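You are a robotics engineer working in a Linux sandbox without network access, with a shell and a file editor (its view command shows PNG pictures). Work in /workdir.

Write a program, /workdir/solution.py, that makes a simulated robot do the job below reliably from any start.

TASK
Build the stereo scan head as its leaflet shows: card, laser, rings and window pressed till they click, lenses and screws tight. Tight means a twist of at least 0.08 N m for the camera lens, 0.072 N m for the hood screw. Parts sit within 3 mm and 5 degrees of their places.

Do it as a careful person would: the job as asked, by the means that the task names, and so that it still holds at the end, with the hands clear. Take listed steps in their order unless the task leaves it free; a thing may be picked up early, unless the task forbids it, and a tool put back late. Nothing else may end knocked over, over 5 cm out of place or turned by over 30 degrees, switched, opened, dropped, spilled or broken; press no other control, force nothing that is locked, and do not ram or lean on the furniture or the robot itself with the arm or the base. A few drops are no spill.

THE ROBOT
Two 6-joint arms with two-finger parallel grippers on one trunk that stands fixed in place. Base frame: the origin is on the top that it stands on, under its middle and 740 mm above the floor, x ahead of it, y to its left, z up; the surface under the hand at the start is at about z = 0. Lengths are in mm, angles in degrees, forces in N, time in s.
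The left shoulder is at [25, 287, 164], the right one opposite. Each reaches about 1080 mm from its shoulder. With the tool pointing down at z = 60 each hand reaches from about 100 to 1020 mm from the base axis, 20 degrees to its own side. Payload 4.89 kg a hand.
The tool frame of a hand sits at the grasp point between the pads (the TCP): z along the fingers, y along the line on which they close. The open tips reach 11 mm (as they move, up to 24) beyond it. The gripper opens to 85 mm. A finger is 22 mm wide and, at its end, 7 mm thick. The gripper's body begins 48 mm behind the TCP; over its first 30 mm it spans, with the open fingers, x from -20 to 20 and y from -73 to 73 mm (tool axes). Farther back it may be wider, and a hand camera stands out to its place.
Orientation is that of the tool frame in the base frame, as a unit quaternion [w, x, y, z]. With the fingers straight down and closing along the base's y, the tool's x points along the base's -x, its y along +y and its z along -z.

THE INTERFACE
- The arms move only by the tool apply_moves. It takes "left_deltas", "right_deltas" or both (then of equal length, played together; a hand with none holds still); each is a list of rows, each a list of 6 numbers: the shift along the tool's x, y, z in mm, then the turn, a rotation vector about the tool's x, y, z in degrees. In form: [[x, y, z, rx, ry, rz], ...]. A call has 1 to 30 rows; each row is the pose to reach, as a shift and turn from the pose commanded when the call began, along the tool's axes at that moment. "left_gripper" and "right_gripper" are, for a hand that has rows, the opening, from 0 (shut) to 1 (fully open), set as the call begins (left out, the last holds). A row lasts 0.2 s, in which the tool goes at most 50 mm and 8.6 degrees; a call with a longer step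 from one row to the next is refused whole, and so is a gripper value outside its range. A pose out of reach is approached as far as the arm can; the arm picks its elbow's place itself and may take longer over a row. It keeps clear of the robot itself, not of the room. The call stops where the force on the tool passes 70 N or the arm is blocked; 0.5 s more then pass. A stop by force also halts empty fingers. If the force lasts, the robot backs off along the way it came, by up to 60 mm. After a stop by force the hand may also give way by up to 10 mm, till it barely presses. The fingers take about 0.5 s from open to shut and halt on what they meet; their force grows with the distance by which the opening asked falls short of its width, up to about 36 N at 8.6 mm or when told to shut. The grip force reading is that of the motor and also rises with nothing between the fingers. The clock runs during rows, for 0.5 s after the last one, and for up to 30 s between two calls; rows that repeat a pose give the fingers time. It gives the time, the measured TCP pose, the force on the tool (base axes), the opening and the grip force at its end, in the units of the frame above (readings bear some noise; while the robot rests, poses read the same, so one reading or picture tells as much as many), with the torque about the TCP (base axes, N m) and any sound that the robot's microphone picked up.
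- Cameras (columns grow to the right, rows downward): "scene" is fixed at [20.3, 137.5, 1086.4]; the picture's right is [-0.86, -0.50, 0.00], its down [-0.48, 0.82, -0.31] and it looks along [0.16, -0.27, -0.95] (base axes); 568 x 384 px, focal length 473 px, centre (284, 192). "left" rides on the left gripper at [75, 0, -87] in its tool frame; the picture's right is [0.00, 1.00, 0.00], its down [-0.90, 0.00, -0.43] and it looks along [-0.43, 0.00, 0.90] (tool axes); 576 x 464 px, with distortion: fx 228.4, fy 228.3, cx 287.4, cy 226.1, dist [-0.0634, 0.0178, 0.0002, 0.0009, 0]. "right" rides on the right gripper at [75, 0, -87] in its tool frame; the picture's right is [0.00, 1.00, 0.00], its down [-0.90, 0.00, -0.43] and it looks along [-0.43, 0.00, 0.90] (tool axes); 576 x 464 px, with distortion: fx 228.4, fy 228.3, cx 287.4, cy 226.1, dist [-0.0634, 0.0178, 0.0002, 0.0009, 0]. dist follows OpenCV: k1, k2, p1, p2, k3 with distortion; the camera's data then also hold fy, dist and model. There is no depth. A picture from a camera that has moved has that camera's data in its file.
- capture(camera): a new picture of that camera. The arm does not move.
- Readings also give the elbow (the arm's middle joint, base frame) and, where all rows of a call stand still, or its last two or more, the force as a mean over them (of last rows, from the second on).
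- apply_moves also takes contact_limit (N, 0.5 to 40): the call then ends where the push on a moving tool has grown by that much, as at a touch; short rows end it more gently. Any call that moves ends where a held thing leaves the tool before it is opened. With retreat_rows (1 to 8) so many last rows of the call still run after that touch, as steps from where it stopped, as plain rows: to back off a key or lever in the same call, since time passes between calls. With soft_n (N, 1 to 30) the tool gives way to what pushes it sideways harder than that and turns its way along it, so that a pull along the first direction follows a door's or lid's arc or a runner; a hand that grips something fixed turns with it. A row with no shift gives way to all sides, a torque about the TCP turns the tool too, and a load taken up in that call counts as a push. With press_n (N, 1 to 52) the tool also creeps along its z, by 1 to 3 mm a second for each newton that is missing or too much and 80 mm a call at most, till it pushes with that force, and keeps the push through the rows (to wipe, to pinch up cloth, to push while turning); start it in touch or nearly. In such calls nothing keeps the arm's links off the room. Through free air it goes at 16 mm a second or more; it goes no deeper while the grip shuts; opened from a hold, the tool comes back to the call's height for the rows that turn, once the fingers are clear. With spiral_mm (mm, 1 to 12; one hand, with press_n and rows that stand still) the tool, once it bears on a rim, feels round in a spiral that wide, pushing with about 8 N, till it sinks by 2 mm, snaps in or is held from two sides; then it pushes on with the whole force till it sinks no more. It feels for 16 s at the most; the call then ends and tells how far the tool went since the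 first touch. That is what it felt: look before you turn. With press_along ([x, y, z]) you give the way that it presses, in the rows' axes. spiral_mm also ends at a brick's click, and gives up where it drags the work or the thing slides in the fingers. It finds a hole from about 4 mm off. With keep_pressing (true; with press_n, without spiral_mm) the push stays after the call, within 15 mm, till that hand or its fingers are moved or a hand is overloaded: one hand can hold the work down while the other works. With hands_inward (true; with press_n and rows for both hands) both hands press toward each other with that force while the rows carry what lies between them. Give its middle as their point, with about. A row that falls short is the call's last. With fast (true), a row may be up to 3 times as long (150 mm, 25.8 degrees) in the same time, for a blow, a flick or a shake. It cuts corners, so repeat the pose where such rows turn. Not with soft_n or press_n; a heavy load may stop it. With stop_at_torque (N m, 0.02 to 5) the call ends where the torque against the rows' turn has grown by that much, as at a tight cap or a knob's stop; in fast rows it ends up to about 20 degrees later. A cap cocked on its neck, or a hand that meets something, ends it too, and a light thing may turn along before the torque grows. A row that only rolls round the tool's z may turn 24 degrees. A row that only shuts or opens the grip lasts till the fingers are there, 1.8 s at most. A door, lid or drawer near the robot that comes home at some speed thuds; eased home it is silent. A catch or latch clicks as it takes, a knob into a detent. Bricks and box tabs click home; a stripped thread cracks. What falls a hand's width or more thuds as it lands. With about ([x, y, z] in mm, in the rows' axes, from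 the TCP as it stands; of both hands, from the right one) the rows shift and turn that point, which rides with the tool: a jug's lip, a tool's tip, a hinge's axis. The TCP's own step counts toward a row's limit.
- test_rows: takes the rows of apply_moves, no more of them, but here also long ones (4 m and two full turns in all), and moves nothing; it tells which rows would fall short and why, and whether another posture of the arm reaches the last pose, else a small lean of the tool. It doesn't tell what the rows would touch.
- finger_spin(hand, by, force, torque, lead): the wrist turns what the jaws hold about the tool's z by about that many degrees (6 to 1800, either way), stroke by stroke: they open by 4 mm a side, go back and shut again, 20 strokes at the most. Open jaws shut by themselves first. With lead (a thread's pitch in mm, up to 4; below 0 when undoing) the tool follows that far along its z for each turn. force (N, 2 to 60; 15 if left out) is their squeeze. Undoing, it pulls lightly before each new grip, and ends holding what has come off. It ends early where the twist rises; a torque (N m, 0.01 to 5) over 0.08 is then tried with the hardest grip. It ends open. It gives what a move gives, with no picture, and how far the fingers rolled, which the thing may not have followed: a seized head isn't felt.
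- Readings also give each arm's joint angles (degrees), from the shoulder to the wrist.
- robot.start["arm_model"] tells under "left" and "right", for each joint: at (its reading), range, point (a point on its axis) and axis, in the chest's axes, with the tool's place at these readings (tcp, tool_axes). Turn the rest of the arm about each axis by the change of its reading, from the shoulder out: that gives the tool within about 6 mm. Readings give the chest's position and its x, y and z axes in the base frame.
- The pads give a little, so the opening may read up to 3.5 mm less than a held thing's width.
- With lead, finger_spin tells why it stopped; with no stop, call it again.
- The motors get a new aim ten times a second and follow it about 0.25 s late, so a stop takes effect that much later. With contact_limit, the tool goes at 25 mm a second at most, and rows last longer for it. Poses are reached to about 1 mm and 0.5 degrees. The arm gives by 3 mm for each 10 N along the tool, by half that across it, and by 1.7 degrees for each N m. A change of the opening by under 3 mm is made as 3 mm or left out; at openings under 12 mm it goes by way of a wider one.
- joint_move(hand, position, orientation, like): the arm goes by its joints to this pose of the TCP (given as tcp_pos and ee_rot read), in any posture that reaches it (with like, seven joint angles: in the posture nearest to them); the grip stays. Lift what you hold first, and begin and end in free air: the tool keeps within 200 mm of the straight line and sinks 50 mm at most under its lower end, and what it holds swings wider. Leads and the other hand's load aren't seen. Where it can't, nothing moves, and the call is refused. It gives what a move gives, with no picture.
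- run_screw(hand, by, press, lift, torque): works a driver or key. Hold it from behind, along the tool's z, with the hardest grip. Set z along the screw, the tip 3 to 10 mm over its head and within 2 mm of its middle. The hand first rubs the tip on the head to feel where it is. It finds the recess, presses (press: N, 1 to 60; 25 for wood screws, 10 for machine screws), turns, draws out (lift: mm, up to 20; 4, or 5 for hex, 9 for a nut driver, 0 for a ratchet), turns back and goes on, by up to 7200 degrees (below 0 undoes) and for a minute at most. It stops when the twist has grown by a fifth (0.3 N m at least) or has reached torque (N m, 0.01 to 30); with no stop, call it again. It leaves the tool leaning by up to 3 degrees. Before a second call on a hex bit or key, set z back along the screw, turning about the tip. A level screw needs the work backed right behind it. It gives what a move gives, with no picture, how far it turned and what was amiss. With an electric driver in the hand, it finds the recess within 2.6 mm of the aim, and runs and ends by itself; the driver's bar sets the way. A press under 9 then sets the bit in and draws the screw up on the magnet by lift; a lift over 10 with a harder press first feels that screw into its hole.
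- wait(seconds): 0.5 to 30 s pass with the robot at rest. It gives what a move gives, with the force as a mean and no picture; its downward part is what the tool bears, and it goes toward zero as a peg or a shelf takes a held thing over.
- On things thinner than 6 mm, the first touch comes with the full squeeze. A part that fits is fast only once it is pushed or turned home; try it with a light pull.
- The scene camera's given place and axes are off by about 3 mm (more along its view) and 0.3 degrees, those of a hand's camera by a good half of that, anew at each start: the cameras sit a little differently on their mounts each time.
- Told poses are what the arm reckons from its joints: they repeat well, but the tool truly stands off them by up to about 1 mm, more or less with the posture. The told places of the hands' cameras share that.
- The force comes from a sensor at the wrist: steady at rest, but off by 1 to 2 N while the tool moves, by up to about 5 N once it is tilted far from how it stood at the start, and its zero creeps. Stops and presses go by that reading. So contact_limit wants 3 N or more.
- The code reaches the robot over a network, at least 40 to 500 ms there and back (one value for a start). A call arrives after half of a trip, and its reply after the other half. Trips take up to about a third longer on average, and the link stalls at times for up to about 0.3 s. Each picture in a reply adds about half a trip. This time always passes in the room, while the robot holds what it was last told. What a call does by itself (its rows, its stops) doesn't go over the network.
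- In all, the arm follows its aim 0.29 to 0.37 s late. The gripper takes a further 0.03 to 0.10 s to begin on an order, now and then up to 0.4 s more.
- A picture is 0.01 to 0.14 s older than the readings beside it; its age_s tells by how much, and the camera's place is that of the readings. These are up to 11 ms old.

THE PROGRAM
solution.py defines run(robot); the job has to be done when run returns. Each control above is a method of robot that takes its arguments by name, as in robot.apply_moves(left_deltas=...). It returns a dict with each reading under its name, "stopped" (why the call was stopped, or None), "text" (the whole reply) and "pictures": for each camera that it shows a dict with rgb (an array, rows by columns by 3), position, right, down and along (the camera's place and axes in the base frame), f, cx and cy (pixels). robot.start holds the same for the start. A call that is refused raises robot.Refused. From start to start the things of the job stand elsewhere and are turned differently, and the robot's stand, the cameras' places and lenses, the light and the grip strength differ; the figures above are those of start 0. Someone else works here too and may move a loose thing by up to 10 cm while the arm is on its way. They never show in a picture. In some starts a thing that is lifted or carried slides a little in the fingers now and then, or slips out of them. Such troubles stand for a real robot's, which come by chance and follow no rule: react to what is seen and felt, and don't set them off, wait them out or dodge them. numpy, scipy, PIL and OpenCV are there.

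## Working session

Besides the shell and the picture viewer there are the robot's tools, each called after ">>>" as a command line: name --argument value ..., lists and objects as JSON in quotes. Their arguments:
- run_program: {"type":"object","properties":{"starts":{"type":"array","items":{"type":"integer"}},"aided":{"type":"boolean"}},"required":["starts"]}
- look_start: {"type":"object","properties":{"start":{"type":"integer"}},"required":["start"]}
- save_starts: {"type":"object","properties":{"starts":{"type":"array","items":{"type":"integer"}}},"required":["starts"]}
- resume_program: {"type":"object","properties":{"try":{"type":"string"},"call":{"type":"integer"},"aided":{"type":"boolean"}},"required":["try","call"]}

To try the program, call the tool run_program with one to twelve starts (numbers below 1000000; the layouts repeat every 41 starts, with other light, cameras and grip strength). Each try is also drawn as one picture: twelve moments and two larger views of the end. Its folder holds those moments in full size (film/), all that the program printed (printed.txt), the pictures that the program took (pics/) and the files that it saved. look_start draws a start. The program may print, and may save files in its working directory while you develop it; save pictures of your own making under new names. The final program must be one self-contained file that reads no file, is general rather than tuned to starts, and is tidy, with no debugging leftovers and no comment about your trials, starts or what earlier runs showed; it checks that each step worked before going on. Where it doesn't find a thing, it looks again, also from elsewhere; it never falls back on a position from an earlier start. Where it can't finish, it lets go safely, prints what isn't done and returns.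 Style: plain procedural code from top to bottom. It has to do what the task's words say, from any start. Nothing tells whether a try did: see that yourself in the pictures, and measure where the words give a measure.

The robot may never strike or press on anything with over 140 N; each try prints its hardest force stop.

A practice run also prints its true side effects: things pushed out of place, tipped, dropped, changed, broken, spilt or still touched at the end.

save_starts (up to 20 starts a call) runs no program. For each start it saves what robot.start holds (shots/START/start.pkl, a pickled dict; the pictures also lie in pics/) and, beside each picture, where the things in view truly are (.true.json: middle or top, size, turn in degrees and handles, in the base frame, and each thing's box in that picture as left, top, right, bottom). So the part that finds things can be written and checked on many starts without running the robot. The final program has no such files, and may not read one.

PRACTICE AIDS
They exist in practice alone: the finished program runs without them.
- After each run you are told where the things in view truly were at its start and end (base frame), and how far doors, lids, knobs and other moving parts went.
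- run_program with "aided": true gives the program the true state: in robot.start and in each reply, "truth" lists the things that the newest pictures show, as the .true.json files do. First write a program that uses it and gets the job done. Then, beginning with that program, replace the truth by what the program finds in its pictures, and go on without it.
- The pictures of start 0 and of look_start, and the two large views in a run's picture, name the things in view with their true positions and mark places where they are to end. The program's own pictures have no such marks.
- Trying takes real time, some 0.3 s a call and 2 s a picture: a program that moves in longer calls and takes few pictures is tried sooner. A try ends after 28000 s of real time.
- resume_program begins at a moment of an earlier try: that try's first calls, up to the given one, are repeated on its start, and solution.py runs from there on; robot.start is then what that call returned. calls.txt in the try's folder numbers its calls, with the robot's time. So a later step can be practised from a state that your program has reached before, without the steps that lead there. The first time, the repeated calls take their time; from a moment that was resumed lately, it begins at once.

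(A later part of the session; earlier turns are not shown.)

```bash
cd /workdir; cat src/h_grips.py src/i_handling.py
```

```text
# ---------------------------------------------------------------- choosing grips

# How a part is held for fitting: the height of the finger tips on it, its width between them, how far that
# lies off its middle, and the step between the headings of the hand that suit it.
GRIPS = {"chassis": (7, 50, 0, 180), "card": (17, 5.6, -2, 180), "sink": (16, 25, 0, 90), "laser": (20, 20, 0, 15),
         "module": (14, 28.6, 0, 90), "hood": (18, 58, 0, 180), "screw": (21, 9, 0, 15), "lens": (27, 27, 0, 15),
         "ring": (1.5, 52, 0, 15), "window": (3, 26, 0, 15)}
# How a lying part is held across its axis: where along it, its width there, and the tips' height over the bench.
SIDE_GRIPS = {"laser": (4, 20, 4), "lens": (10, 24.8, 5), "screw": (5, 4, 0), "sink": (8, 25, 4),
              "module": (8, 28.6, 4), "window": (7, 26, 4), "ring": (6, 52, 17)}
# How the card is held when it lies flat: where (x, z), the fingers' line (from its x), the width and the awkwardness.
CARD_GRIPS = {"chips down": [*[(x, 18.7, 90, 37.4, 4 * (x == 0)) for x in (28, -28, 0)],
                             *[(0, z, 0, 79.5, 2) for z in (10, 27)]],
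              "chips up": [(0, 11, 0, 25.8, 0), (0, 23.5, 90, 22, 8)]}
STANDING = ("sink", "module", "hood", "ring", "window")     # the parts that usually stand upright on the bench
STAND_OFF = 50.0


def height_of(kind):
    return max(solid["middle"][2] + solid["half"][2] for solid in MODELS[kind]["solids"])


def top_grip(kind, yaw, along=0.0):
    """The tool's pose, in the part's frame, that holds it for fitting."""
    tip, width, offset, _ = GRIPS[kind]
    return shift(along, offset, tip + tip_reach(width)) @ turn(z=yaw) @ turn(y=180)


def pinch(point, yaw, width, lean, bite):
    """A leaning tool pose whose lowest finger corners are bite below the point that they pinch."""
    slope, side = np.tan(np.radians(abs(lean))) + 1e-6, np.sign(lean)
    offset = (min(bite / slope, 22 * np.hypot(1, slope) - bite * slope) - bite * slope) / 2
    corner = fingers_down(point - bite * UP, yaw) @ shift(x=-side * offset) @ turn(y=lean)
    return corner @ shift(side * 11, 0, -tip_reach(width))


def holds_on(kind, pose):
    """Where the fingers can pinch a thing that lies on the bench: point, heading, width, bite and awkwardness."""
    tip, width, offset, step = GRIPS[kind]
    length = height_of(kind)
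    turns = [heading(pose[:3, 0]) + yaw for yaw in range(0, 360, step)]
    if pose[2, 2] > 0.9:
        bite = min(8.0, (length - tip) / 2)
        return [(carry(pose, (along, offset, tip + bite)), yaw, width, bite, abs(along) / 10)
                for along in ((0, -35, 35) if kind in ("hood", "chassis") else (0,)) for yaw in turns]
    if kind == "hood":
        rise, width = (9, width) if pose[2, 2] < -0.9 else (22, HOOD_TOP)
        return [(carry(pose, (along, 0, HOOD_TOP / 2)) + rise * UP, yaw, width, 8.0, abs(along) / 10)
                for along in (0, -35, 35) for yaw in turns]
    if kind == "card":
        face, depth, bite = ("chips down", 0.0, 3.8) if pose[2, 1] > 0 else ("chips up", -3.8, 2.0)
        return [(carry(pose, (x, depth, z)), yaw + line + 90, width, bite, awkward)
                for x, z, line, width, awkward in CARD_GRIPS[face] for yaw in turns]
    along, width, tip = SIDE_GRIPS[kind]
    if pose[2, 2] < -0.9:
        return [(carry(pose, (0, 0, min(length / 2, 10))), yaw, width, 4.0, 0) for yaw in turns]
    point, middle, yaw = carry(pose, (0, 0, along)), carry(pose, (0, 0, length / 2)), heading(pose[:3, 2])
    return [hold for flip in (0, 180) for hold in ((point, yaw + flip, width, point[2] - tip, flip / 60),
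                                                   (middle, yaw + flip + 90, length, middle[2] - min(tip, 2), 16))]


def bench_grips(thing):
    """The ways to take hold of a thing as it lies: the tool's pose, the width, and how awkward that is."""
    level = settled(thing["kind"], thing["pose"])
    holds, tilt = holds_on(thing["kind"], level), thing["pose"] @ inverse(level)
    slanting = itertools.product((-20, 20, -40, 40), holds[::3 if len(holds) > 12 else 1])
    best = 40 * (level[2, 2] < -0.9)     # the hands cannot meet head on, so what is upside down is taken aslant
    grips = [(pinch(point, yaw, width, lean, bite), width,
              awkward + (abs(lean) != best) * 3 + abs(abs(lean) - best) / 6)
             for lean, (point, yaw, width, bite, awkward) in [*[(0, hold) for hold in holds], *slanting]]
    if thing["kind"] == "screw" and abs(level[2, 2]) < 0.9:
        head, yaw = carry(level, (0, 0, 24)), heading(level[:3, 2])
        grips[:0] = [(pinch(head, yaw + flip, 9, lean, head[2]), 9, 0) for flip, lean in ((0, 45), (180, -45))]
    return [(tilt @ pose, width, awkward + 8 * abs((tilt @ pose)[2, 1])) for pose, width, awkward in grips
            if lowest_tip(tilt @ pose, width) > -1.5]


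def lowest_tip(pose, width):
    """The height of the lowest corner of the finger tips."""
    return (pose @ shift(z=tip_reach(width)))[2, 3] - abs(pose[2, 0]) * 11 - abs(pose[2, 1]) * (width / 2 + 7)


def comfort(hand, pose):
    """From 0 at a joint's limit to 1 where all joints are well inside their ranges."""
    posture = solve_arm(hand, pose)
    return ramp(np.minimum(posture - JOINT_LOW, JOINT_HIGH - posture).min(), 0, 20)


def overview(pose):
    """From -1 to 1: how much of the head the camera of a tool in this pose has before it."""
    return np.clip((head_pose()[:2, 3] - pose[:2, 3]) @ pose[:2, 0] / 60, -1, 1)


def fitting_poses(hand, kind, seat, grasp):
    """Merits and tool poses, the best first, in which the hand can set a part, held like this, into its seat."""
    options = []
    if grasp[2, 2] > (-0.7 if kind == "screw" else -0.9):
        return options
    lowest = 14 if kind == "screw" else 1.5     # a screw drops the rest of the way
    for yaw in range(0, 360, MODELS[kind].get("period", 360) or 15):
        pose = head_pose() @ seat @ turn(z=yaw) @ inverse(grasp)
        free = room(hand, [shift(z=rise) @ pose for rise in (lowest, 25, STAND_OFF + 30)], GRIPS[kind][1] + 6)
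        if free > 0.3:
            options.append((min(free, 8) + 3 * comfort(hand, shift(z=lowest) @ pose) + 2 * overview(pose), pose))
    return sorted(options, key=lambda option: -option[0])


def turning_room(hand, kind, seat):
    """How far the hand can roll either way round a threaded part in its seat, and its pose midway."""
    rolls, free = np.arange(-160, 161, 5), True
    started = [thing for thing in things if thing["state"] == "started"]
    for rise in (STAND_OFF + 30, 25, 1.5):
        postures = [solve_arm(hand, shift(z=rise) @ head_pose() @ seat @ top_grip(kind, yaw)) for yaw in (0, 180)]
        postures = np.array([np.r_[posture[:5], roll] for posture in postures if posture is not None for roll in rolls])
        if not len(postures):
            return 0, None
        free &= clearance(hand, postures[:len(rolls)], GRIPS[kind][1] + 11, None, started, None) > 0.3
    halves = np.minimum(5 * ndimage.distance_transform_edt(np.r_[0, free, 0])[1:-1] - 5, 35 if kind == "screw" else 90)
    poses = shift(z=-rise) @ place_arm(hand, postures[:len(rolls)])[0]
    return max(zip(halves, poses), key=lambda option: option[0] + 3 * overview(option[1]))


def can_fit(hand, kind, seat):
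    return any(fitting_poses(hand, kind, seat, inverse(top_grip(kind, yaw))) for yaw in (0, 90, 180, 270)
               if yaw % GRIPS[kind][3] == 0 and yaw < max(MODELS[kind].get("period", 360), 1))


def grasp_of(thing, pose):
    """The thing's pose in the frame of a tool that takes it at pose; a round thing counts as squarely held."""
    grasp = inverse(pose) @ thing["pose"]
    if MODELS[thing["kind"]].get("period") == 0 and grasp[2, 2] < -0.9:
        grasp = grasp @ turn(z=heading(grasp[1, :3]) - 90)
    return grasp


def misses_with(hand, grasp):
    """How often this hand has failed with about this grasp, either way round."""
    changes = [tried @ inverse(grasp) for side, tried in bench["misses"] if side == hand]
    return sum(np.abs(np.diag(change)).min() > 0.98 and np.linalg.norm(change[:3, 3]) < 10 for change in changes)


def ways_to_take(thing, seat=None):
    """The free grips on a thing, the best first. Those that lead to its seat sooner count for more."""
    kind, ways, fits = thing["kind"], [], {}
    tilt, rise = off_rest(thing)
    able = {hand: seat is not None and tilt < 5 and can_fit(hand, kind, seat) for hand in HANDS}
    for hand, (pose, width, awkward) in itertools.product(HANDS, bench_grips(thing)):
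        if solve_arm(hand, pose) is None or awkward > 5 and any(way["direct"] for way in ways):
            continue
        grasp = grasp_of(thing, pose)
        path = [pose @ shift(z=-back) for back in (3.5 * (rise > 1), 12, 25, STAND_OFF)]
        for margin in (16, 8):
            free = room(hand, path, min(width + margin, 85), skip=[thing])
            if free > 1.5:
                break
        if free <= 1.5:
            continue
        if rise > 1:
            free = min(free, room(hand, path[:1], width, skip=[thing]))
        merit = min(free, 8) + margin / 2 - awkward + 3 * comfort(hand, pose) - 14 * misses_with(hand, grasp)
        merit -= np.abs(solve_arm(hand, pose) - joints(hand)).max() / 90
        key = (hand, *np.round(grasp[:3].ravel(), 1) + 0.0)
        if able[hand] and (grasp[2, 2] < -0.99 or awkward == 0) and key not in fits:
            fits[key] = fitting_poses(hand, kind, seat, grasp)
        passable = (able[OTHER[hand]] or able[hand] and kind in STANDING) and thing["pose"][2, 2] < 0.9 and awkward < 4
        merit += 30 + fits[key][0][0] if fits.get(key) else 15 * passable
        ways.append({"merit": merit, "hand": hand, "pose": pose, "width": width, "opening": min(width + margin, 85),
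                     "direct": bool(fits.get(key)), "ready": bool(fits.get(key)) or passable})
    return sorted(ways, key=lambda way: -way["merit"])


def rough_ways(thing):
    """Slanting, off-centre grips that get a thing out of a tight spot, the best first."""
    dice, level, ways = np.random.default_rng(0), settled(thing["kind"], thing["pose"]), []
    holds, tilt = holds_on(thing["kind"], level), thing["pose"] @ inverse(level)
    swivel = 0 if thing["kind"] in ("chassis", "hood", "card") else 35
    for hand in HANDS * 400:
        point, yaw, width, bite, _ = holds[dice.integers(len(holds))]
        skew, lean, aside = dice.uniform(-1, 1, 3) * (swivel, 45, 8)
        pose = tilt @ pinch(carry(shift(*point) @ turn(z=yaw + skew), (aside, 0, 0)), yaw + skew, width, lean, bite)
        wide = min(width / np.cos(np.radians(skew)) + 22 * np.tan(np.radians(abs(skew))) + 8, 85)
        if lowest_tip(pose, width) > -3 and room(hand, [pose @ shift(z=-STAND_OFF)], wide) > 3:
            free = room(hand, [pose @ shift(z=-back) for back in (0, 12, 25)], wide, skip=[thing])
            swung = tilt @ shift(*point) @ turn(z=skew) @ shift(*-point) @ level
            merit = 2 * min(free, 5) - abs(skew) / 12 - abs(lean) / 15 - abs(aside) / 3
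            merit -= 14 * misses_with(hand, grasp_of(thing, pose))
            if free > -4:
                ways.append({"merit": merit, "hand": hand, "pose": pose, "width": width, "opening": wide,
                             "swung": swung})
    return sorted(ways, key=lambda way: -way["merit"])


def free_spots(near):
    """Points on the middle of the bench, those with most room round them and nearest to a point first."""
    spots = np.mgrid[160:501:20, -400:141:20, 0:1].reshape(3, -1).T.astype(float)
    free = clutter_distance(spots + 8 * UP)
    for pose, solids in screens_of(standing()):
        for solid in solids:
            free = np.minimum(free, distance_to(solid, carry(inverse(pose), spots + 8 * UP)))
    merit = np.minimum(free, 60) - np.linalg.norm(spots[:, :2] - near[:2], axis=1) / 12
    return spots[np.argsort(-merit)]


def meeting(giver, seat):
    """Poses in which the giver shows its load and the other hand takes it for fitting, or None."""
    thing, taker = held[giver], OTHER[giver]
    kind, side, best = thing["kind"], 1 if taker == "left" else -1, (-np.inf, None)
    width, mine = GRIPS[kind][1] + 14, gripper_balls(thing["width"] + 12)
    grips = []
    for yaw, along in itertools.product(range(0, 360, max(GRIPS[kind][3], 90)), (-48, 48) if kind == "hood" else (0,)):
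        yaw += heading(thing["grasp"][1, :3]) * (GRIPS[kind][3] < 90)
        grip = shift(z=7 * (kind == "card")) @ top_grip(kind, yaw, along)
        theirs = gripper_balls(width)
        apart = gaps(carry(thing["grasp"] @ grip, theirs[:, :3]), theirs[:, 3], mine[:, :3], mine[:, 3])
        crossed = abs((thing["grasp"] @ grip)[1, 1]) < 0.5      # crossed fingers would skew a screw
        if apart > 1.5 and (kind == "hood" or crossed != (kind == "screw")):
            if kind in STANDING or fitting_poses(taker, kind, seat, inverse(grip)):
                grips.append(grip)
    for spot, height in itertools.product(free_spots(MIDDLE + (0, 80, 0))[:40:8], (100, 140, 190)):
        for swing, rise, spin, grip in itertools.product((0, -30, 30, -60, 60), (45, 20, 0), range(0, 360, 45), grips):
            part = shift(*spot + height * UP) @ turn(z=side * 90 + swing) @ turn(y=90 - rise) @ turn(z=spin)
            shown, taking = part @ inverse(thing["grasp"]), part @ grip
            shown_back, taking_back = shown @ shift(z=-STAND_OFF), taking @ shift(z=-STAND_OFF)
            postures = [*map(solve_arm, (giver, taker) * 2, (shown, taking, shown_back, taking_back))]
            if any(posture is None for posture in postures):
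                continue
            merit = 10 * min(comfort(giver, shown), comfort(taker, taking)) - 6 * max(shown[2, 2], taking[2, 2])
            merit -= (np.abs(postures[0] - joints(giver)).max() + abs(postures[1][5])) / 90
            merit += 4 * side * (shown[1, 2] - taking[1, 2])        # each wrist stays on its own side
            if merit > best[0] and room(giver, [shown, shown_back], thing["width"] + 12, thing) > 18:
                arms = [arm_balls(hand, posture, 40) for hand, posture in zip((giver, taker), postures)]
                apart = min(gaps(one[0][:, :one[2]], one[1][:one[2]], two[0][0], two[1])[0]
                            for one, two in (arms, arms[::-1]))
                if apart > 30 and room(taker, [taking, taking_back], width) > 18:
                    best = (merit, (shown, grip))
        if best[1]:
            break
    return best[1]


# ---------------------------------------------------------------- taking things and putting them down

def look_closely(thing, shot):
    """Correct a loose thing's pose from a close picture. Tells whether it is there."""
    kind, pose = thing["kind"], thing["pose"]
    model, others = MODELS[kind], standing(thing)
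    middle, guesses, trust = carry(pose, middle_of(model)), [pose], 0.12
    if "holder" in thing:
        found = cards_in_holder([shot]) if look_closely(thing["holder"], shot) else [{"score": 0}]
        trust = 0.02
    elif off_rest(thing).max() > 1:
        found = [judge(model, pose, [shot], screens_of(others), tipping=0.2, amid=True)]
    else:
        if kind in ("chassis", "hood", "holder"):
            guesses = [pose @ shift(x=along) @ turn(z=flip) for along in (0, -5, 5) for flip in (0, 180)]
        elif abs(pose[2, 2]) < 0.9:
            guesses.append(shift(*middle) @ turn(z=180) @ shift(*-middle) @ pose)
        found = [judge(model, guess, [shot], screens_of(others), amid="stray" in thing) for guess in guesses]
        if kind not in ("chassis", "hood", "holder"):
            zone = (middle[0] - 45, middle[0] + 45, middle[1] - 45, middle[1] + 45)
            rest = min(model["rests"], key=lambda rest: np.linalg.norm(rest[2, :3] - pose[2, :3]))
            found += sightings(kind, [shot], zone, [rest], others)
            trust = 0.08 if "stray" in thing or kind == "screw" else 0.02
    best = max(found, key=lambda sighting: sighting["score"] + trust * (sighting is found[0]))
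    note("close", kind, np.array([sighting["score"] for sighting in found]), best.get("alike"), untwist(inverse(pose) @ best.get("pose", pose)))
    if best["score"] < model.get("sure", 0.6) - 0.1:
        return False
    locate(thing, best["pose"], [shot])
    return True


def shut_on(robot, hand, width, leeway=2.0):
    """Close the fingers. Tells whether they met something of that width."""
    set_grip(robot, hand, 0)
    if opening(hand) > width + 2:
        play(robot, hand, [aim[hand]] * 2)
    return max(0.95 * width - leeway, 2) < opening(hand) < width + leeway


def release(robot, hand, margin):
    """Open the fingers by a margin. Returns the thing they held, with its last pose."""
    thing = held[hand]
    thing.update(pose=pose_of(thing), state="loose")
    held[hand] = None
    set_grip(robot, hand, opening(hand) + margin)
    return thing


def approach(robot, thing, seat):
    """Bring a hand over a thing and look at it. Returns the way to take it, or None if it isn't there."""
    for attempt in range(4):
        ways = ways_to_take(thing, seat) or rough_ways(thing)
        if not ways:
            raise Trouble(f"there is no room to take the {thing['kind']}")
        way = ways[0]
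        if attempt:
            near = [other for other in ways
                    if other["hand"] == hand and other["merit"] > way["merit"] - 6 * attempt ** 3
                    and np.abs(untwist(inverse(hover) @ other["pose"]) - (0, 0, STAND_OFF, 0, 0, 0)).max() < 9]
            if near:
                return near[0]
        hand, hover = way["hand"], way["pose"] @ shift(z=-STAND_OFF)
        note("way", thing["kind"], hand, way["merit"], way.get("direct", "rough"), way["opening"], angle_between(hover[:3, 2], -UP))
        set_grip(robot, hand, way["opening"])
        try:
            travel(robot, hand, hover)
        except Trouble:
            bench["misses"].append((hand, grasp_of(thing, way["pose"])))
            raise
        if not look_closely(thing, snap(robot, hand)):
            return None
    raise Trouble(f"the {thing['kind']} does not keep still")


def pinch_up(robot, hand, way):
    """Shut the fingers on a thing; where they ride up on a thin one, open and shut them again."""
    level = tool(hand)[2, 3]
    for allowed in (0.25, 0.25, 0.55):
        if not shut_on(robot, hand, way["width"], 6 if "swung" in way else 2):
            return False
        note("rose", tool(hand)[2, 3] - level)
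        if way["width"] > 10 or tool(hand)[2, 3] < level + allowed:
            return True
        set_grip(robot, hand, way["width"] + 7)
        glide(robot, hand, shift(z=level - aim[hand][2, 3]) @ aim[hand], 20)
    return False


def take(robot, thing, way):
    """Lower the hand over a thing, grip it and lift it. After a rough grip it has to be put down and taken afresh."""
    hand, pose, (tilt, rise) = way["hand"], way["pose"], off_rest(thing)
    # Beside a flat thing the tips feel for the ground.
    flat = thing["kind"] in ("screw", "card") and abs(thing["pose"][2, 2]) < 0.5 and tilt < 5
    rough = "swung" in way or tilt >= 5 or rise > 1 and not flat
    if abs(opening(hand) - way["opening"]) > 3:
        set_grip(robot, hand, way["opening"])
    glide(robot, hand, pose @ shift(z=-STAND_OFF + 8))
    glide(robot, hand, pose @ shift(z=-8), 40, contact_limit=5)
    if np.linalg.norm(tool(hand)[:3, 3] - pose[:3, 3]) < 10:
        over = shift(z=3) @ pose
        play(robot, hand, [*straight(aim[hand], over, 20), over,
                           *straight(over, shift(z=-4 if flat else -0.3) @ pose, 7)], contact_limit=3)
    sweep = tip_reach(way["width"]) - tip_reach(way["opening"])     # the tips advance as they shut
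    if flat and sweep > 1:
        glide(robot, hand, shift(z=sweep) @ aim[hand], 20)
    short = tool(hand)[2, 3] - pose[2, 3]
    note("short", short, untwist(inverse(pose) @ tool(hand)))
    if short > 2.5 or not pinch_up(robot, hand, way):
        set_grip(robot, hand, way["opening"])
        glide(robot, hand, pose @ shift(z=-STAND_OFF), 60)
        bench["misses"].append((hand, grasp_of(thing, pose)))
        raise Trouble(f"the {hand} hand missed the {thing['kind']}")
    reached = shift(z=-short * flat) @ tool(hand)
    thing.update(pose=way.get("swung", thing["pose"]), misfit=rough or thing.get("misfit"))
    thing.update(grasp=grasp_of(thing, pose @ shift(*(inverse(pose) @ reached)[:3, 3] * (1, 0, 1))),
                 ground=settled(thing["kind"], pose @ grasp_of(thing, pose)), state="held", width=opening(hand))
    for key in ("holder", "stray"):
        thing.pop(key, None)
    held[hand] = thing
    glide(robot, hand, shift(z=4) @ pose @ shift(z=-STAND_OFF), 60)


def fetch(robot, thing, seat=None):
    """Pick a loose thing up, or else find out where it has gone."""
    if not thing.get("astray") and not thing.get("glimpsed"):
        way = approach(robot, thing, seat)
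        if way is not None:
            return take(robot, thing, way)
        bench["mirages"].append((thing["kind"], core_of(thing).mean(0)))
    seek(robot, thing)


def lay_down(robot, hand, pose):
    """Set the thing in this hand down on the bench, at pose."""
    thing = held[hand]
    goal = pose @ inverse(thing["grasp"])
    travel(robot, hand, shift(z=STAND_OFF + 5) @ goal)
    glide(robot, hand, shift(z=14) @ goal, 60, contact_limit=5)
    glide(robot, hand, shift(z=-2) @ goal, 12, contact_limit=3)
    release(robot, hand, 14)
    thing.update(pose=pose, misfit=False)
    bench["upset"].add(thing["kind"])
    glide(robot, hand, aim[hand] @ shift(z=-STAND_OFF), 60)


def places_for(hand, swings):
    """Free poses on the bench for the thing in this hand, lying as it last did; the nearest first."""
    thing = held[hand]
    middle = carry(thing["ground"], middle_of(MODELS[thing["kind"]])) * (1, 1, 0)
    for spot, swing in itertools.product(free_spots(middle)[:160], swings):
        pose = shift(*spot) @ turn(z=swing) @ shift(*-middle) @ thing["ground"]
        goal = pose @ inverse(thing["grasp"])
        if room(hand, [goal, goal @ shift(z=-STAND_OFF), shift(z=STAND_OFF) @ goal], thing["width"] + 14) > 4:
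            balls = balls_of(MODELS[thing["kind"]])
            points = carry(pose, balls[:, :3])
            free = [distance_to(solid, carry(inverse(place), points))
                    for place, solids in screens_of(standing()) for solid in solids]
            if (np.min([clutter_distance(points), *free], 0) - balls[:, 3]).min() > 10:
                yield pose


def put_aside(robot, hand, suits=lambda pose: True):
    """Put the thing in this hand down, if possible in a pose that suits."""
    places = places_for(hand, (0, -30, 30, -60, 60, -90, 90, 180))
    first = next(places, None)
    if first is None:
        raise Trouble(f"there is no free place for the {held[hand]['kind']}")
    lay_down(robot, hand, next(filter(suits, itertools.chain([first], itertools.islice(places, 120))), first))


def hand_over(robot, giver, shown, grip):
    """Pass the thing to the other hand, which takes it by its top. One that had toppled is then stood up for a look."""
    thing, taker = held[giver], OTHER[giver]
    width = GRIPS[thing["kind"]][1]
    set_grip(robot, taker, width + 14)
    thing["misfit"] = True
    waiting = {giver: shown, taker: shown @ thing["grasp"] @ grip @ shift(z=-STAND_OFF)}
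    for first in (giver, taker):
        travel(robot, first, waiting[first])
        if go_to(robot, OTHER[first], solve_arm(OTHER[first], waiting[OTHER[first]])):
            break
    else:
        raise Trouble("the hands find no way to meet")
    pose = pose_of(thing) @ grip
    glide(robot, taker, pose @ shift(z=-22), 80)
    glide(robot, taker, pose, 25, contact_limit=5)
    note("handover", untwist(inverse(pose) @ tool(taker)))
    if np.linalg.norm(tool(taker)[:3, 3] - pose[:3, 3]) > 2.5 or not shut_on(robot, taker, width):
        set_grip(robot, taker, width + 14)
        glide(robot, taker, pose @ shift(z=-STAND_OFF), 80)
        raise Trouble(f"the {taker} hand missed the {thing['kind']}")
    lag = (inverse(tool(taker)) @ pose_of(thing) @ grip)[:3, 3] * (1, 0, 1)
    release(robot, giver, 12)
    held[taker] = thing
    thing.update(state="held", width=opening(taker), ground=shift(*pose[:2, 3]), misfit=thing["kind"] in STANDING,
                 grasp=shift(*lag) @ grasp_of(dict(thing, pose=inverse(grip)), shift()))
    glide(robot, giver, aim[giver] @ shift(z=-STAND_OFF), 60)
```

```bash
cd /workdir; cat src/j_fitting.py src/k_job.py
```

```text
# ---------------------------------------------------------------- fitting a part

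# How far above its seat a part enters the head, and how far above it stops if it lands on the rim of its hole.
ENTRIES = {"card": (8, 8), "sink": (8, 8), "laser": (8, 8), "module": (8, 8), "hood": (42, 8), "screw": (22, 22),
           "lens": (18, 12), "ring": (30, 6), "window": (6, 6)}
CLICKING = ("card", "laser", "ring", "window")
TWIST = {"screw": {"torque": 0.08, "force": 60}, "lens": {"torque": 0.12}}     # with a reserve over what is asked
SCREW_PITCH = 0.7
# Where (x, y in the tool's axes) a hand that holds the hood may stand to see the head past it; the best first.
PAST_HOOD = [(along, aside) for along in (0, -50, 50, -100, 100, -150) for aside in (115, -115, 80, -80)] + [(0, 0)]


def clicked(since):
    return any(word in line for line in heard[since:] for word in ("snap", "click"))


def press(robot, hand, force):
    """Push along the tool with this force, then ease off again. Returns how far down that took the tool."""
    before = tool(hand)[2, 3]
    play(robot, hand, [aim[hand]] * (10 if force > 12 else 5), press_n=force)
    aim[hand] = tool(hand)
    sunk = before - tool(hand)[2, 3]
    play(robot, hand, [aim[hand]] * (6 if force > 12 else 3), press_n=1.5)
    aim[hand] = tool(hand)
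    return sunk


def line_up(robot, hand, goals, rise, asides=((0, 0),)):
    """Bring the hand over the first of the poses that goals() gives, and look at the head.

    Returns that pose as the picture has corrected it, or None if there is none.
    """
    goal = None
    for _ in range(4):
        poses = goals()
        near = [pose for pose in poses if goal is not None and np.abs(untwist(inverse(goal) @ pose)).max() < 6]
        if near or not poses:
            return near[0] if near else None
        goal = poses[0]
        hovers = [shift(z=rise) @ goal @ shift(*aside) for aside in asides]
        travel(robot, hand, max(hovers, key=lambda hover: min(room(hand, [hover], opening(hand), held[hand]), 12)))
        see_head(robot, snap(robot, hand))
    raise Trouble("the head does not keep still")


def next_spot(tries, rim):
    """Where the hole most likely is (x, y in the tool's axes), after these tries: spot, landing, height."""
    spots = np.mgrid[-4:4.1:0.2, -3:3.1:0.2].reshape(2, -1).T
    odds = (1 + ((spots / (2.0, 1.5)) ** 2).sum(1)) ** -4.0
    for spot, landing, short in tries:
        aimed_at, hit = (np.exp(-(np.linalg.norm(spots - point, axis=1) / 0.6) ** 3) for point in (spot, landing))
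        odds *= (1 - 0.3 * aimed_at) * (1 + 9 * hit if short < rim - 2.5 else 1 - 0.9 * hit)
    return spots[odds.argmax()]


def feel_way_in(robot, hand, goal, kind):
    """Lower the part; where it lands on a rim, lift it and try beside that spot. Tells whether it went in."""
    rim, tries = ENTRIES[kind][1] - 0.5, []
    lag = (tool(hand)[:3, 3] - aim[hand][:3, 3]) * (1, 1, 0)
    for count in range(20):
        spot = next_spot(tries, rim)
        target = shift(*-lag) @ goal @ shift(*spot) @ turn(z=(0, 0.4, -0.4)[count % 3] * (count > 5))
        raised = shift(z=(ENTRIES[kind][1] + 2) * (count > 0)) @ aim[hand]
        beside = shift(z=raised[2, 3] - target[2, 3]) @ target
        play(robot, hand, [*straight(aim[hand], raised, 30), beside, beside,
                           *straight(beside, shift(z=-3) @ target, 11)], contact_limit=3.5)
        lag += 0.4 * (tool(hand)[:3, 3] - target[:3, 3] - lag) * (1, 1, 0)
        landing, short = (inverse(goal) @ tool(hand))[:2, 3], tool(hand)[2, 3] - goal[2, 3]
        note("touch", short)
        rim = max(rim, short)
        if short > 1.5 and kind not in TWIST:
            short -= press(robot, hand, 10)
        note("probe", spot, landing, short)
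        if short < {"screw": 16.5, "lens": 11}.get(kind, rim - 2):
            return True
        tries.append((spot, landing, short))
    return False


def insert(robot, hand, goal):
    """Take the part down into its seat, and press it home if it has to click."""
    thing, since = held[hand], len(heard)
    kind = thing["kind"]
    depth, rim = ENTRIES[kind]
    above = shift(z=depth + 16) @ goal
    if np.linalg.norm(tool(hand)[:3, 3] - above[:3, 3]) > 40:
        travel(robot, hand, shift(z=14) @ above)
    glide(robot, hand, above, 80, contact_limit=6)
    glide(robot, hand, shift(z=rim + 3) @ goal, 15, contact_limit=4)
    entered = feel_way_in(robot, hand, goal, kind)
    for force in (24, 32) if entered and kind in CLICKING else ():
        if not clicked(since):
            press(robot, hand, force)
            note("pressed", force, clicked(since), tool(hand)[2, 3] - goal[2, 3])
    if not clicked(since) and (kind in CLICKING or not entered):
        glide(robot, hand, shift(z=depth + 30) @ aim[hand], 30)
        thing["misfit"] = True
        raise Trouble(f"the {kind} does not go in")


def feel_top(robot, hand, pose, top, width=0.0):
    """Set the finger tips down under pose. Returns by how much what they touch is higher than top."""
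    level = pose @ shift(z=-tip_reach(width))
    level = shift(z=top - lowest_tip(level, width)) @ level
    if aim[hand][2, 3] < level[2, 3] + 8:
        glide(robot, hand, shift(z=level[2, 3] + 12 - aim[hand][2, 3]) @ aim[hand], 40)
    glide(robot, hand, shift(z=16) @ level, 80)
    set_grip(robot, hand, width)
    glide(robot, hand, shift(z=-7) @ level, 9, contact_limit=3)
    note("top", tool(hand)[2, 3] - level[2, 3])
    return tool(hand)[2, 3] - level[2, 3]


def fit_part(robot, hand, seat):
    """Set the part in this hand into its seat and check that it sits there; a threaded one is only started."""
    thing = held[hand]
    kind = thing["kind"]
    goal = line_up(robot, hand, lambda: [pose for _, pose in fitting_poses(hand, kind, seat, thing["grasp"])],
                   ENTRIES[kind][0] + (38 if seat[2, 3] < DECK and kind != "hood" else 28),
                   PAST_HOOD if kind == "hood" else ((0, 0),))
    if goal is None:
        return
    insert(robot, hand, goal)
    release(robot, hand, 7)
    glide(robot, hand, shift(z=8) @ aim[hand], 40)
    excess = 0.0
    if kind not in (*TWIST, "ring"):
        top = carry(head_pose() @ seat, (-8, 0, HOOD_TOP) if kind == "hood" else (0, 0, height_of(kind)))
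        excess = feel_top(robot, hand, frame(top, goal[:3, :3]), top[2])
    if excess > 1.5:
        excess -= press(robot, hand, 20)
    glide(robot, hand, shift(z=STAND_OFF) @ aim[hand])
    note("fitted", kind, excess)
    thing["pose"] = shift(z=max(excess, 0)) @ head_pose() @ seat
    if abs(excess) > 2.5 + 4 * abs(goal[2, 0]):
        thing["misfit"] = True
        raise Trouble(f"the {kind} does not sit as it should")
    if kind in TWIST:
        thing.update(state="started", hand=hand, rounds=0)
    else:
        add_to_head(thing, seat)
        see_head(robot, snap(robot, hand))


# ---------------------------------------------------------------- screwing a part in with the fingers

def roll(robot, hand, pose, angle, pause=1, **options):
    """After a pause of so many rows, roll the tool about its z to this angle from pose."""
    start = untwist(inverse(pose) @ aim[hand])[5]
    angles = [start] * pause + list(np.linspace(start, angle, int(abs(angle - start) / 23.5) + 2)[1:])
    play(robot, hand, [pose @ turn(z=angle) for angle in angles], **options)


def stroke(robot, hand, pose, kind, start, by):
    """From this roll angle, turn the part on by so many degrees. Tells whether that met the twist asked."""
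    roll(robot, hand, pose, start)
    stop = take_in(robot.finger_spin(hand=hand, by=float(by), lead=0.01, **TWIST[kind]))["stopped"] or ""
    aim[hand] = pose @ turn(z=untwist(inverse(pose) @ tool(hand))[5])
    if np.linalg.norm(tool(hand)[:3, 3] - pose[:3, 3]) > 0.9:
        play(robot, hand, [aim[hand]])
    note("spin", stop, untwist(inverse(pose) @ tool(hand))) if stop else 0
    return "rose to the torque" in stop or any(float(twist) > 0.088 for twist in re.findall(r"([\d.]+) N m", stop))


def turn_screw(robot, hand, over, half, thing):
    """Spin a screw home with quick strokes, in which the pads slip at last, and try its twist.

    Returns whether it held the twist, and how far its head still stands off the hood.
    """
    top, roof = carry(thing["pose"], (0, 0, height_of("screw")))[2], head_pose()[2, 3] + ROOF
    excess, tight = feel_top(robot, hand, over, top), False
    if not -2.8 < excess < 7.5:
        return False, excess
    level = feel_top(robot, hand, over, roof, 16)
    pose = frame((*over[:2, 3], tool(hand)[2, 3] + 0.5), over[:3, :3])
    for _ in range(int((max(excess - level + 0.2, 0) / SCREW_PITCH * 360 + 480) / (2 * half))):
        roll(robot, hand, pose, -half, 2, **{hand + "_gripper": 0.2})
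        roll(robot, hand, pose, half, 2, **{hand + "_gripper": 0.0})
    set_grip(robot, hand, 16)
    for _ in range(5):
        tight = tight or stroke(robot, hand, pose, "screw", -half, 2 * half)
    return tight, feel_top(robot, hand, over, top) - level


def turn_lens(robot, hand, over, half, thing):
    """Turn a lens in till two strokes in a row meet the twist. Returns whether they did, and how high it stands."""
    glide(robot, hand, shift(z=22) @ over, 80)
    glide(robot, hand, over, 25, contact_limit=4)
    pose, firm = aim[hand] if tool(hand)[2, 3] > over[2, 3] + 3 else over, 0
    for _ in range(int(1500 / (2 * half)) + 3):
        firm = firm + 1 if stroke(robot, hand, pose, "lens", *((-20, 40) if firm else (-half, 2 * half))) else 0
        if firm == 2 or "hold nothing" in now["text"]:
            break
    return firm == 2, feel_top(robot, hand, over, carry(thing["pose"], (0, 0, height_of("lens")))[2])


def tighten(robot, thing, seat):
    """Screw a started part in, and check that it is tight and has gone right down."""
    kind = thing["kind"]
    hand = max(HANDS, key=lambda hand: min(turning_room(hand, kind, seat)[0], 30) + 8 * (hand == thing["hand"]))
    if turning_room(hand, kind, seat)[0] < 10:
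        raise Trouble(f"there is no room to turn the {kind}")
    set_grip(robot, hand, GRIPS[kind][1] + 9)
    over = line_up(robot, hand, lambda: [turning_room(hand, kind, seat)[1]], STAND_OFF)
    thing.update(pose=head_pose() @ seat, rounds=thing["rounds"] + 1)
    turn_in = turn_screw if kind == "screw" else turn_lens
    tight, excess = turn_in(robot, hand, over, turning_room(hand, kind, seat)[0], thing)
    glide(robot, hand, shift(z=STAND_OFF) @ aim[hand])
    note("tightened", kind, tight, excess)
    if excess < -2.8:
        thing.update(state="loose", astray=True)
    elif excess > 2.2 and thing["rounds"] > 1:
        thing.update(state="loose", misfit=True, pose=shift(z=excess) @ thing["pose"])
    seated = -2.8 <= excess < (0.5 if kind == "screw" else 1.8)
    if not seated or not tight and thing["rounds"] < 3:
        raise Trouble(f"the {kind} is not tight")
    if not tight:
        print(f"the {kind} is turned as tight as the fingers can, but its twist could not be read")
    add_to_head(thing, seat)
    see_head(robot, snap(robot, hand))


# ---------------------------------------------------------------- the job

# The leaflet's steps after the chassis: each part and its seat, in the chassis's frame.
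STEPS = [("card", shift(0, SLOT_Y, LEDGE)), ("sink", shift(*SINK_AT, LEDGE)), ("laser", shift(*LASER_AT, LEDGE)),
         *[("module", shift(side * CAMERA_X, 0, LEDGE)) for side in (1, -1)], ("hood", shift(z=LEDGE)),
         *[("screw", shift(side * SCREW_X, 0, ROOF - 22)) for side in (1, -1)],
         *[("lens", shift(side * CAMERA_X, 0, 37.5)) for side in (1, -1)],
         *[("ring", shift(side * CAMERA_X, 0, ROOF)) for side in (1, -1)], ("window", shift(*LASER_AT, ROOF))]


def loose(kind):
    return [thing for thing in things if thing["kind"] == kind and thing["state"] == "loose"]


def within_reach(pose):
    """Whether each step could be done by some hand, were the chassis at this pose."""
    kept = things[:]
    things[:] = [thing for thing in standing() if thing["kind"] != "chassis"]
    things.append({"kind": "chassis", "state": "fitted", "rank": 0, "pose": pose})
    for rank, (kind, seat) in enumerate(STEPS, 1):
        things[:] = [thing for thing in things if thing["kind"] != kind or thing["state"] != "loose"]
        able = any(can_fit(hand, kind, seat) for hand in HANDS)
        able = able and (kind not in TWIST or max(turning_room(hand, kind, seat)[0] for hand in HANDS) >= 25)
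        things.append({"kind": kind, "state": "fitted", "rank": rank, "pose": pose @ seat})
        if not able:
            break
    things[:] = kept
    return able


def set_up_chassis(robot):
    """Do the next thing that leaves the chassis standing where the head can be built on it."""
    hand = next((hand for hand in HANDS if held[hand] is not None), None)
    if hand is not None:
        held[hand]["moved"] = True
        put_aside(robot, hand, within_reach)
    elif not loose("chassis"):
        take_stock(robot)
    else:
        chassis = loose("chassis")[0]
        doubtful = chassis.get("astray") or chassis.get("glimpsed")
        if doubtful or not look_closely(chassis, look_round(robot, chassis["pose"][:3, 3], 1)[0]):
            seek(robot, chassis)
        elif off_rest(chassis).max() < 1 and (chassis.get("moved") or within_reach(chassis["pose"])
                                              or not ways_to_take(chassis)):
            add_to_head(chassis, shift())
        else:
            fetch(robot, chassis)


def advance(robot, kind, seat):
    """Do the next thing that brings a part of this kind into its seat."""
    hand = next((hand for hand in HANDS if held[hand] is not None), None)
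    thing = held.get(hand) or next((thing for thing in things if thing["state"] == "started"), None)
    if thing is None and not loose(kind):
        bench["upset"].add(kind)
        take_stock(robot)
    elif thing is None:
        merits = [max([way["merit"] for way in ways_to_take(thing, seat)], default=-99)
                  + 199 * any(map(thing.get, ("misfit", "astray", "glimpsed"))) for thing in loose(kind)]
        fetch(robot, loose(kind)[int(np.argmax(merits))], seat)
    elif hand is None:
        tighten(robot, thing, seat)
    elif not thing.get("misfit") and fitting_poses(hand, kind, seat, thing["grasp"]):
        fit_part(robot, hand, seat)
    elif not thing.get("misfit") and (poses := meeting(hand, seat)):
        hand_over(robot, hand, *poses)
    else:
        if not thing.get("misfit"):
            bench["misses"].append((hand, thing["grasp"]))
        put_aside(robot, hand, lambda pose: any(
            way["ready"] for way in ways_to_take(dict(thing, pose=pose, state="loose"), seat)))


def do_step(robot, kind, seat):
    """Work at one step till it is done, recovering from what goes wrong on the way. Tells whether it is."""
    done, troubles, bench["misses"] = len(fitted()), 0, []
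    for _ in range(36):
        try:
            if troubles >= 3 and not any(held.values()):
                troubles = 0
                take_stock(robot)
            elif kind == "chassis":
                set_up_chassis(robot)
            else:
                advance(robot, kind, seat)
        except (Trouble, robot.Refused) as trouble:
            troubles += 1
            print(f"{trouble}; trying again")
            note("TROUBLE", trouble)
        if len(fitted()) > done:
            return True
    return False


def start_up(robot):
    """Raise both hands, and count the far side of the bench as taken till it has been seen."""
    take_in(robot.start)
    bench["fixtures"] = [(np.eye(4), [block(400, 2000, 0, 265, x=720)])]
    for hand in HANDS:
        aim[hand] = tool(hand)
        glide(robot, hand, shift(z=max(345 - aim[hand][2, 3], 1)) @ aim[hand])


def clear_hands(robot):
    """Put down whatever is still held and take both hands out of the way."""
    for hand in HANDS:
        try:
            if held[hand] is not None:
                put_aside(robot, hand)
            park(robot, hand)
        except (Trouble, robot.Refused) as trouble:
            print(trouble)


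def run(robot):
    start_up(robot)
    steps = [("chassis", shift()), *STEPS]
    while steps and do_step(robot, *steps[0]):
        print(f"{steps.pop(0)[0]}: done")
    clear_hands(robot)
    print("not done: " + ", ".join(kind for kind, _ in steps) if steps else "The scan head is built.")
```

```bash
cd /workdir; dev/sm 042_start41 'close|rose|short|touch|probe|head ' 170 | awk '/===== 7 screw/{p=1} p' | head -90; cat dev/dbg.py
```

```text
===== 7 screw 255
 > way screw right 32.31 False 20 0.0
 > handover [-0.31 0.19 0.09 -0.25 -0.25 0.17]
 > fitted screw 0.0
 > top 4.28
 > top -0.65
 > top -0.92
 > tightened screw True -0.26
===== 8 screw 388
 > way screw left 30.1 False 20 0.0
 > way screw left 30.21 False 20 0.0
 > way screw right 8.03 False 20 20.0
 > way screw right 6.63 rough 43.52 20.55
 > way screw right -6.43 rough 52.53 28.07
 > way screw right -6.91 rough 51.91 26.0
 > way screw right 30.29 False 20 0.0
 > way screw right 32.63 False 25 45.0
 > way screw right 33.78 False 20 0.0
 > way screw right 33.61 False 20 0.0
 > way screw right 32.88 False 25 45.0
 > way screw right 33.5 False 25 45.0
 > way screw right 33.64 False 25 45.0
 > TROUBLE the screw does not keep still
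 > way screw right 33.52 False 20 0.0
 > way screw right 32.77 False 25 45.0
 > way screw right 33.75 False 25 45.0
 > way screw right 33.42 False 25 45.0
 > TROUBLE the screw does not keep still
 > way screw right 33.42 False 20 0.0
 > way screw right 32.35 False 20 0.0
 > way screw right 32.87 False 20 0.0
 > way screw right 33.5 False 25 45.0
 > TROUBLE the right hand finds no free way
 > way screw left 29.74 False 20 0.0
 > TROUBLE there is no room to take the screw
 > TROUBLE there is no room to take the screw
 > TROUBLE there is no room to take the screw
 > way screw left 29.15 False 20 0.0
 > TROUBLE there is no room to take the screw
 > TROUBLE there is no room to take the screw
 > TROUBLE there is no room to take the screw
 > way screw right 10.26 False 20 20.0
 > way screw right 7.49 False 20 20.0
 > way screw right 18.37 False 25 45.0
 > TROUBLE the right hand missed the screw
 > way screw right 17.49 False 25 45.0
 > way screw right 19.52 False 25 45.0
 > way screw right 31.14 False 20 0.0
 > way screw right -0.93 False 12 20.0
 > way screw right 32.2 False 20 0.0
 > way screw right 30.97 False 20 0.0
 > way screw right 31.81 False 20 0.0
 > way screw right 31.95 False 20 0.0
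 > way screw right -4.23 False 42.0 0.0
 > way screw right 6.2 rough 25.29 0.0
 > way screw right 8.3 False 20 20.0
 > way screw right 16.19 False 25 45.0
 > way screw right 31.24 False 20 0.0
 > way screw right 33.29 False 20 0.0
 > way screw right 31.83 False 20 0.0
 > way screw right 33.73 False 20 0.0
 > way screw right 33.11 False 20 0.0
 > TROUBLE the screw does not keep still
 > way screw right 31.19 False 20 0.0
 > way screw right 33.0 False 20 0.0
 > way screw right 30.28 False 20 0.0
 > way screw right 33.67 False 20 0.0
 > way screw right 31.93 False 20 0.0
 > way screw right 33.65 False 20 0.0
 > way screw right 17.7 False 25 45.0
 > way screw right 30.23 False 20 0.0
 > cpu 258.74 real 1681.34
"""development wrapper: logging robot, truth helpers"""
exec(open('/workdir/dev/lib.py').read())
NAMES={'scan head chassis':'chassis','copper heat sink':'sink','camera module':'module','scan head hood':'hood','circuit card':'card','laser module':'laser','camera lens':'lens','lamp ring':'ring','laser window':'window','cross screwdriver':'driver','hood screw':'screw','card and screw holder':'holder'}
STD=('clock','left_tcp','right_tcp','left_ee','right_ee','left_ft','right_ft','left_wrist','right_wrist','left_width','right_width','left_finger','right_finger','left_joint','right_joint','left_elbow','right_elbow','chest','left joints allow','right joints allow')
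LOG=open('log.txt','a',buffering=1)
def log(*a): print(*a,file=LOG)
SHOTS=[]; TRUTH={}
class Spy:
    def __init__(s,r): s.r=r; s.start=r.start; s.Refused=r.Refused; s.n=0
    def __getattr__(s,name):
        f=getattr(s.r,name)
        def call(**k):
            s.n+=1; r=f(**k)
            if 'truth' in r: TRUTH['last']=r['truth']
            if name in('capture','test_rows'): return r
            hs=[h for h in HANDS if h+'_deltas' in k or k.get('hand')==h] or HANDS
            extra=' | '.join(l for l in r['text'].split('\n') if not l.startswith(STD) and not l.startswith('truth'))
            opts={a:(len(b) if a.endswith('deltas') else b) for a,b in k.items()}
            log(f"#{s.n} {r['clock']} {name} {opts}",*[f"{h[0]}:{r[h+'_tcp_pos']} F{r[h+'_ft_force']} w{r[h+'_width']}" for h in hs],extra,'STOP:'+str(r['stopped']) if r['stopped'] else '')
            return r
        return call
_snap=snap
def snap(robot,hand):
    s=_snap(robot,hand); s['n']=robot.n; s['tools']={h:tool(h) for h in HANDS}; s['openings']={h:opening(h) for h in HANDS}
    s['by']=sys._getframe(1).f_code.co_name; s['truth']=TRUTH.get('last'); s['mount']={h:mount[h].copy() for h in HANDS}
    os.makedirs('sh',exist_ok=True); pickle.dump(s,open(f"sh/{robot.n:04d}.pkl",'wb'))
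    log(f"#{robot.n} snap {hand} by {s['by']}")
    return s
def fmt(T): return f"{T[:3,3]} z{T[:3,2].round(3).tolist()} yaw {heading(T[:3,0]):.1f}"
def truth_of(start):
    seen={}
    for c in ['scene','left','right']:
        for t in json.load(open(f'/workdir/shots/{start}/pics/000_{c}.true.json'))['things']: seen[(t['name'],tuple(t['centre']))]=t
    return list(seen.values())
def wedge(x,y,yaw):
    T=shift(x,y,0)@turn(z=yaw+90)
    return (T@shift(-96.5,0,0)@turn(y=27),[block(20,420,0,297,x=10)])
def save_state(robot,tag):
    pickle.dump(dict(n=robot.n,things=things,held={h:next((i for i,t in enumerate(things) if t is held[h]),None) for h in HANDS},mount=mount,aim=aim,bench=bench),open(f'state_{tag}.pkl','wb')); log('STATE',tag,'call',robot.n)
def load_state(robot,path):
    d=pickle.load(open(path,'rb')); things[:]=d['things']; mount.update(d['mount']); aim.update(d['aim']); bench.update(d['bench']); robot.n=d['n']
    for h in HANDS: held[h]=None if d['held'][h] is None else things[d['held'][h]]
    if fitted(): add_to_head(fitted()[-1],fitted()[-1]['seat'])
def note(*a): log('  >',*[np.round(x,2) if isinstance(x,(float,np.floating,np.ndarray)) else x for x in a])
def truth_list():
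    t=TRUTH.get('last') or []
    return t['things'] if isinstance(t,dict) else t
def audit():
    """compare beliefs with the newest truth"""
    out=[]
    for t in things:
        c=carry(pose_of(t),(0,0,max(s['middle'][2]+s['half'][2] for s in MODELS[t['kind']]['solids'])/2))
        m=[u for u in truth_list() if NAMES.get(u['name'])==t['kind']]
        if m:
            u=min(m,key=lambda u:np.linalg.norm(c-u['centre'])); d=np.array(u['centre'])-c
            if t['state']=='held': log('  TRUE held',t['kind'],'off in tool axes',np.round(tool(next(h for h in HANDS if held[h] is t))[:3,:3].T@d,1),'tilt',u['tilt'],'believed',round(angle_between(pose_of(t)[:3,2],UP),1))
_snap2=snap
def snap(robot,hand):
    s=_snap(robot,hand); s['n']=robot.n; s['tools']={h:tool(h) for h in HANDS}; s['openings']={h:opening(h) for h in HANDS}
    s['by']=sys._getframe(1).f_code.co_name; s['truth']=TRUTH.get('last'); s['mount']={h:mount[h].copy() for h in HANDS}
    s['things']=[dict(t,pose=pose_of(t)) for t in things]
    os.makedirs('sh',exist_ok=True); pickle.dump(s,open(f"sh/{robot.n:04d}.pkl",'wb'))
    log(f"#{robot.n} snap {hand} by {s['by']}")
    if held[hand] and 'last' in TRUTH: audit()
    return s
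```

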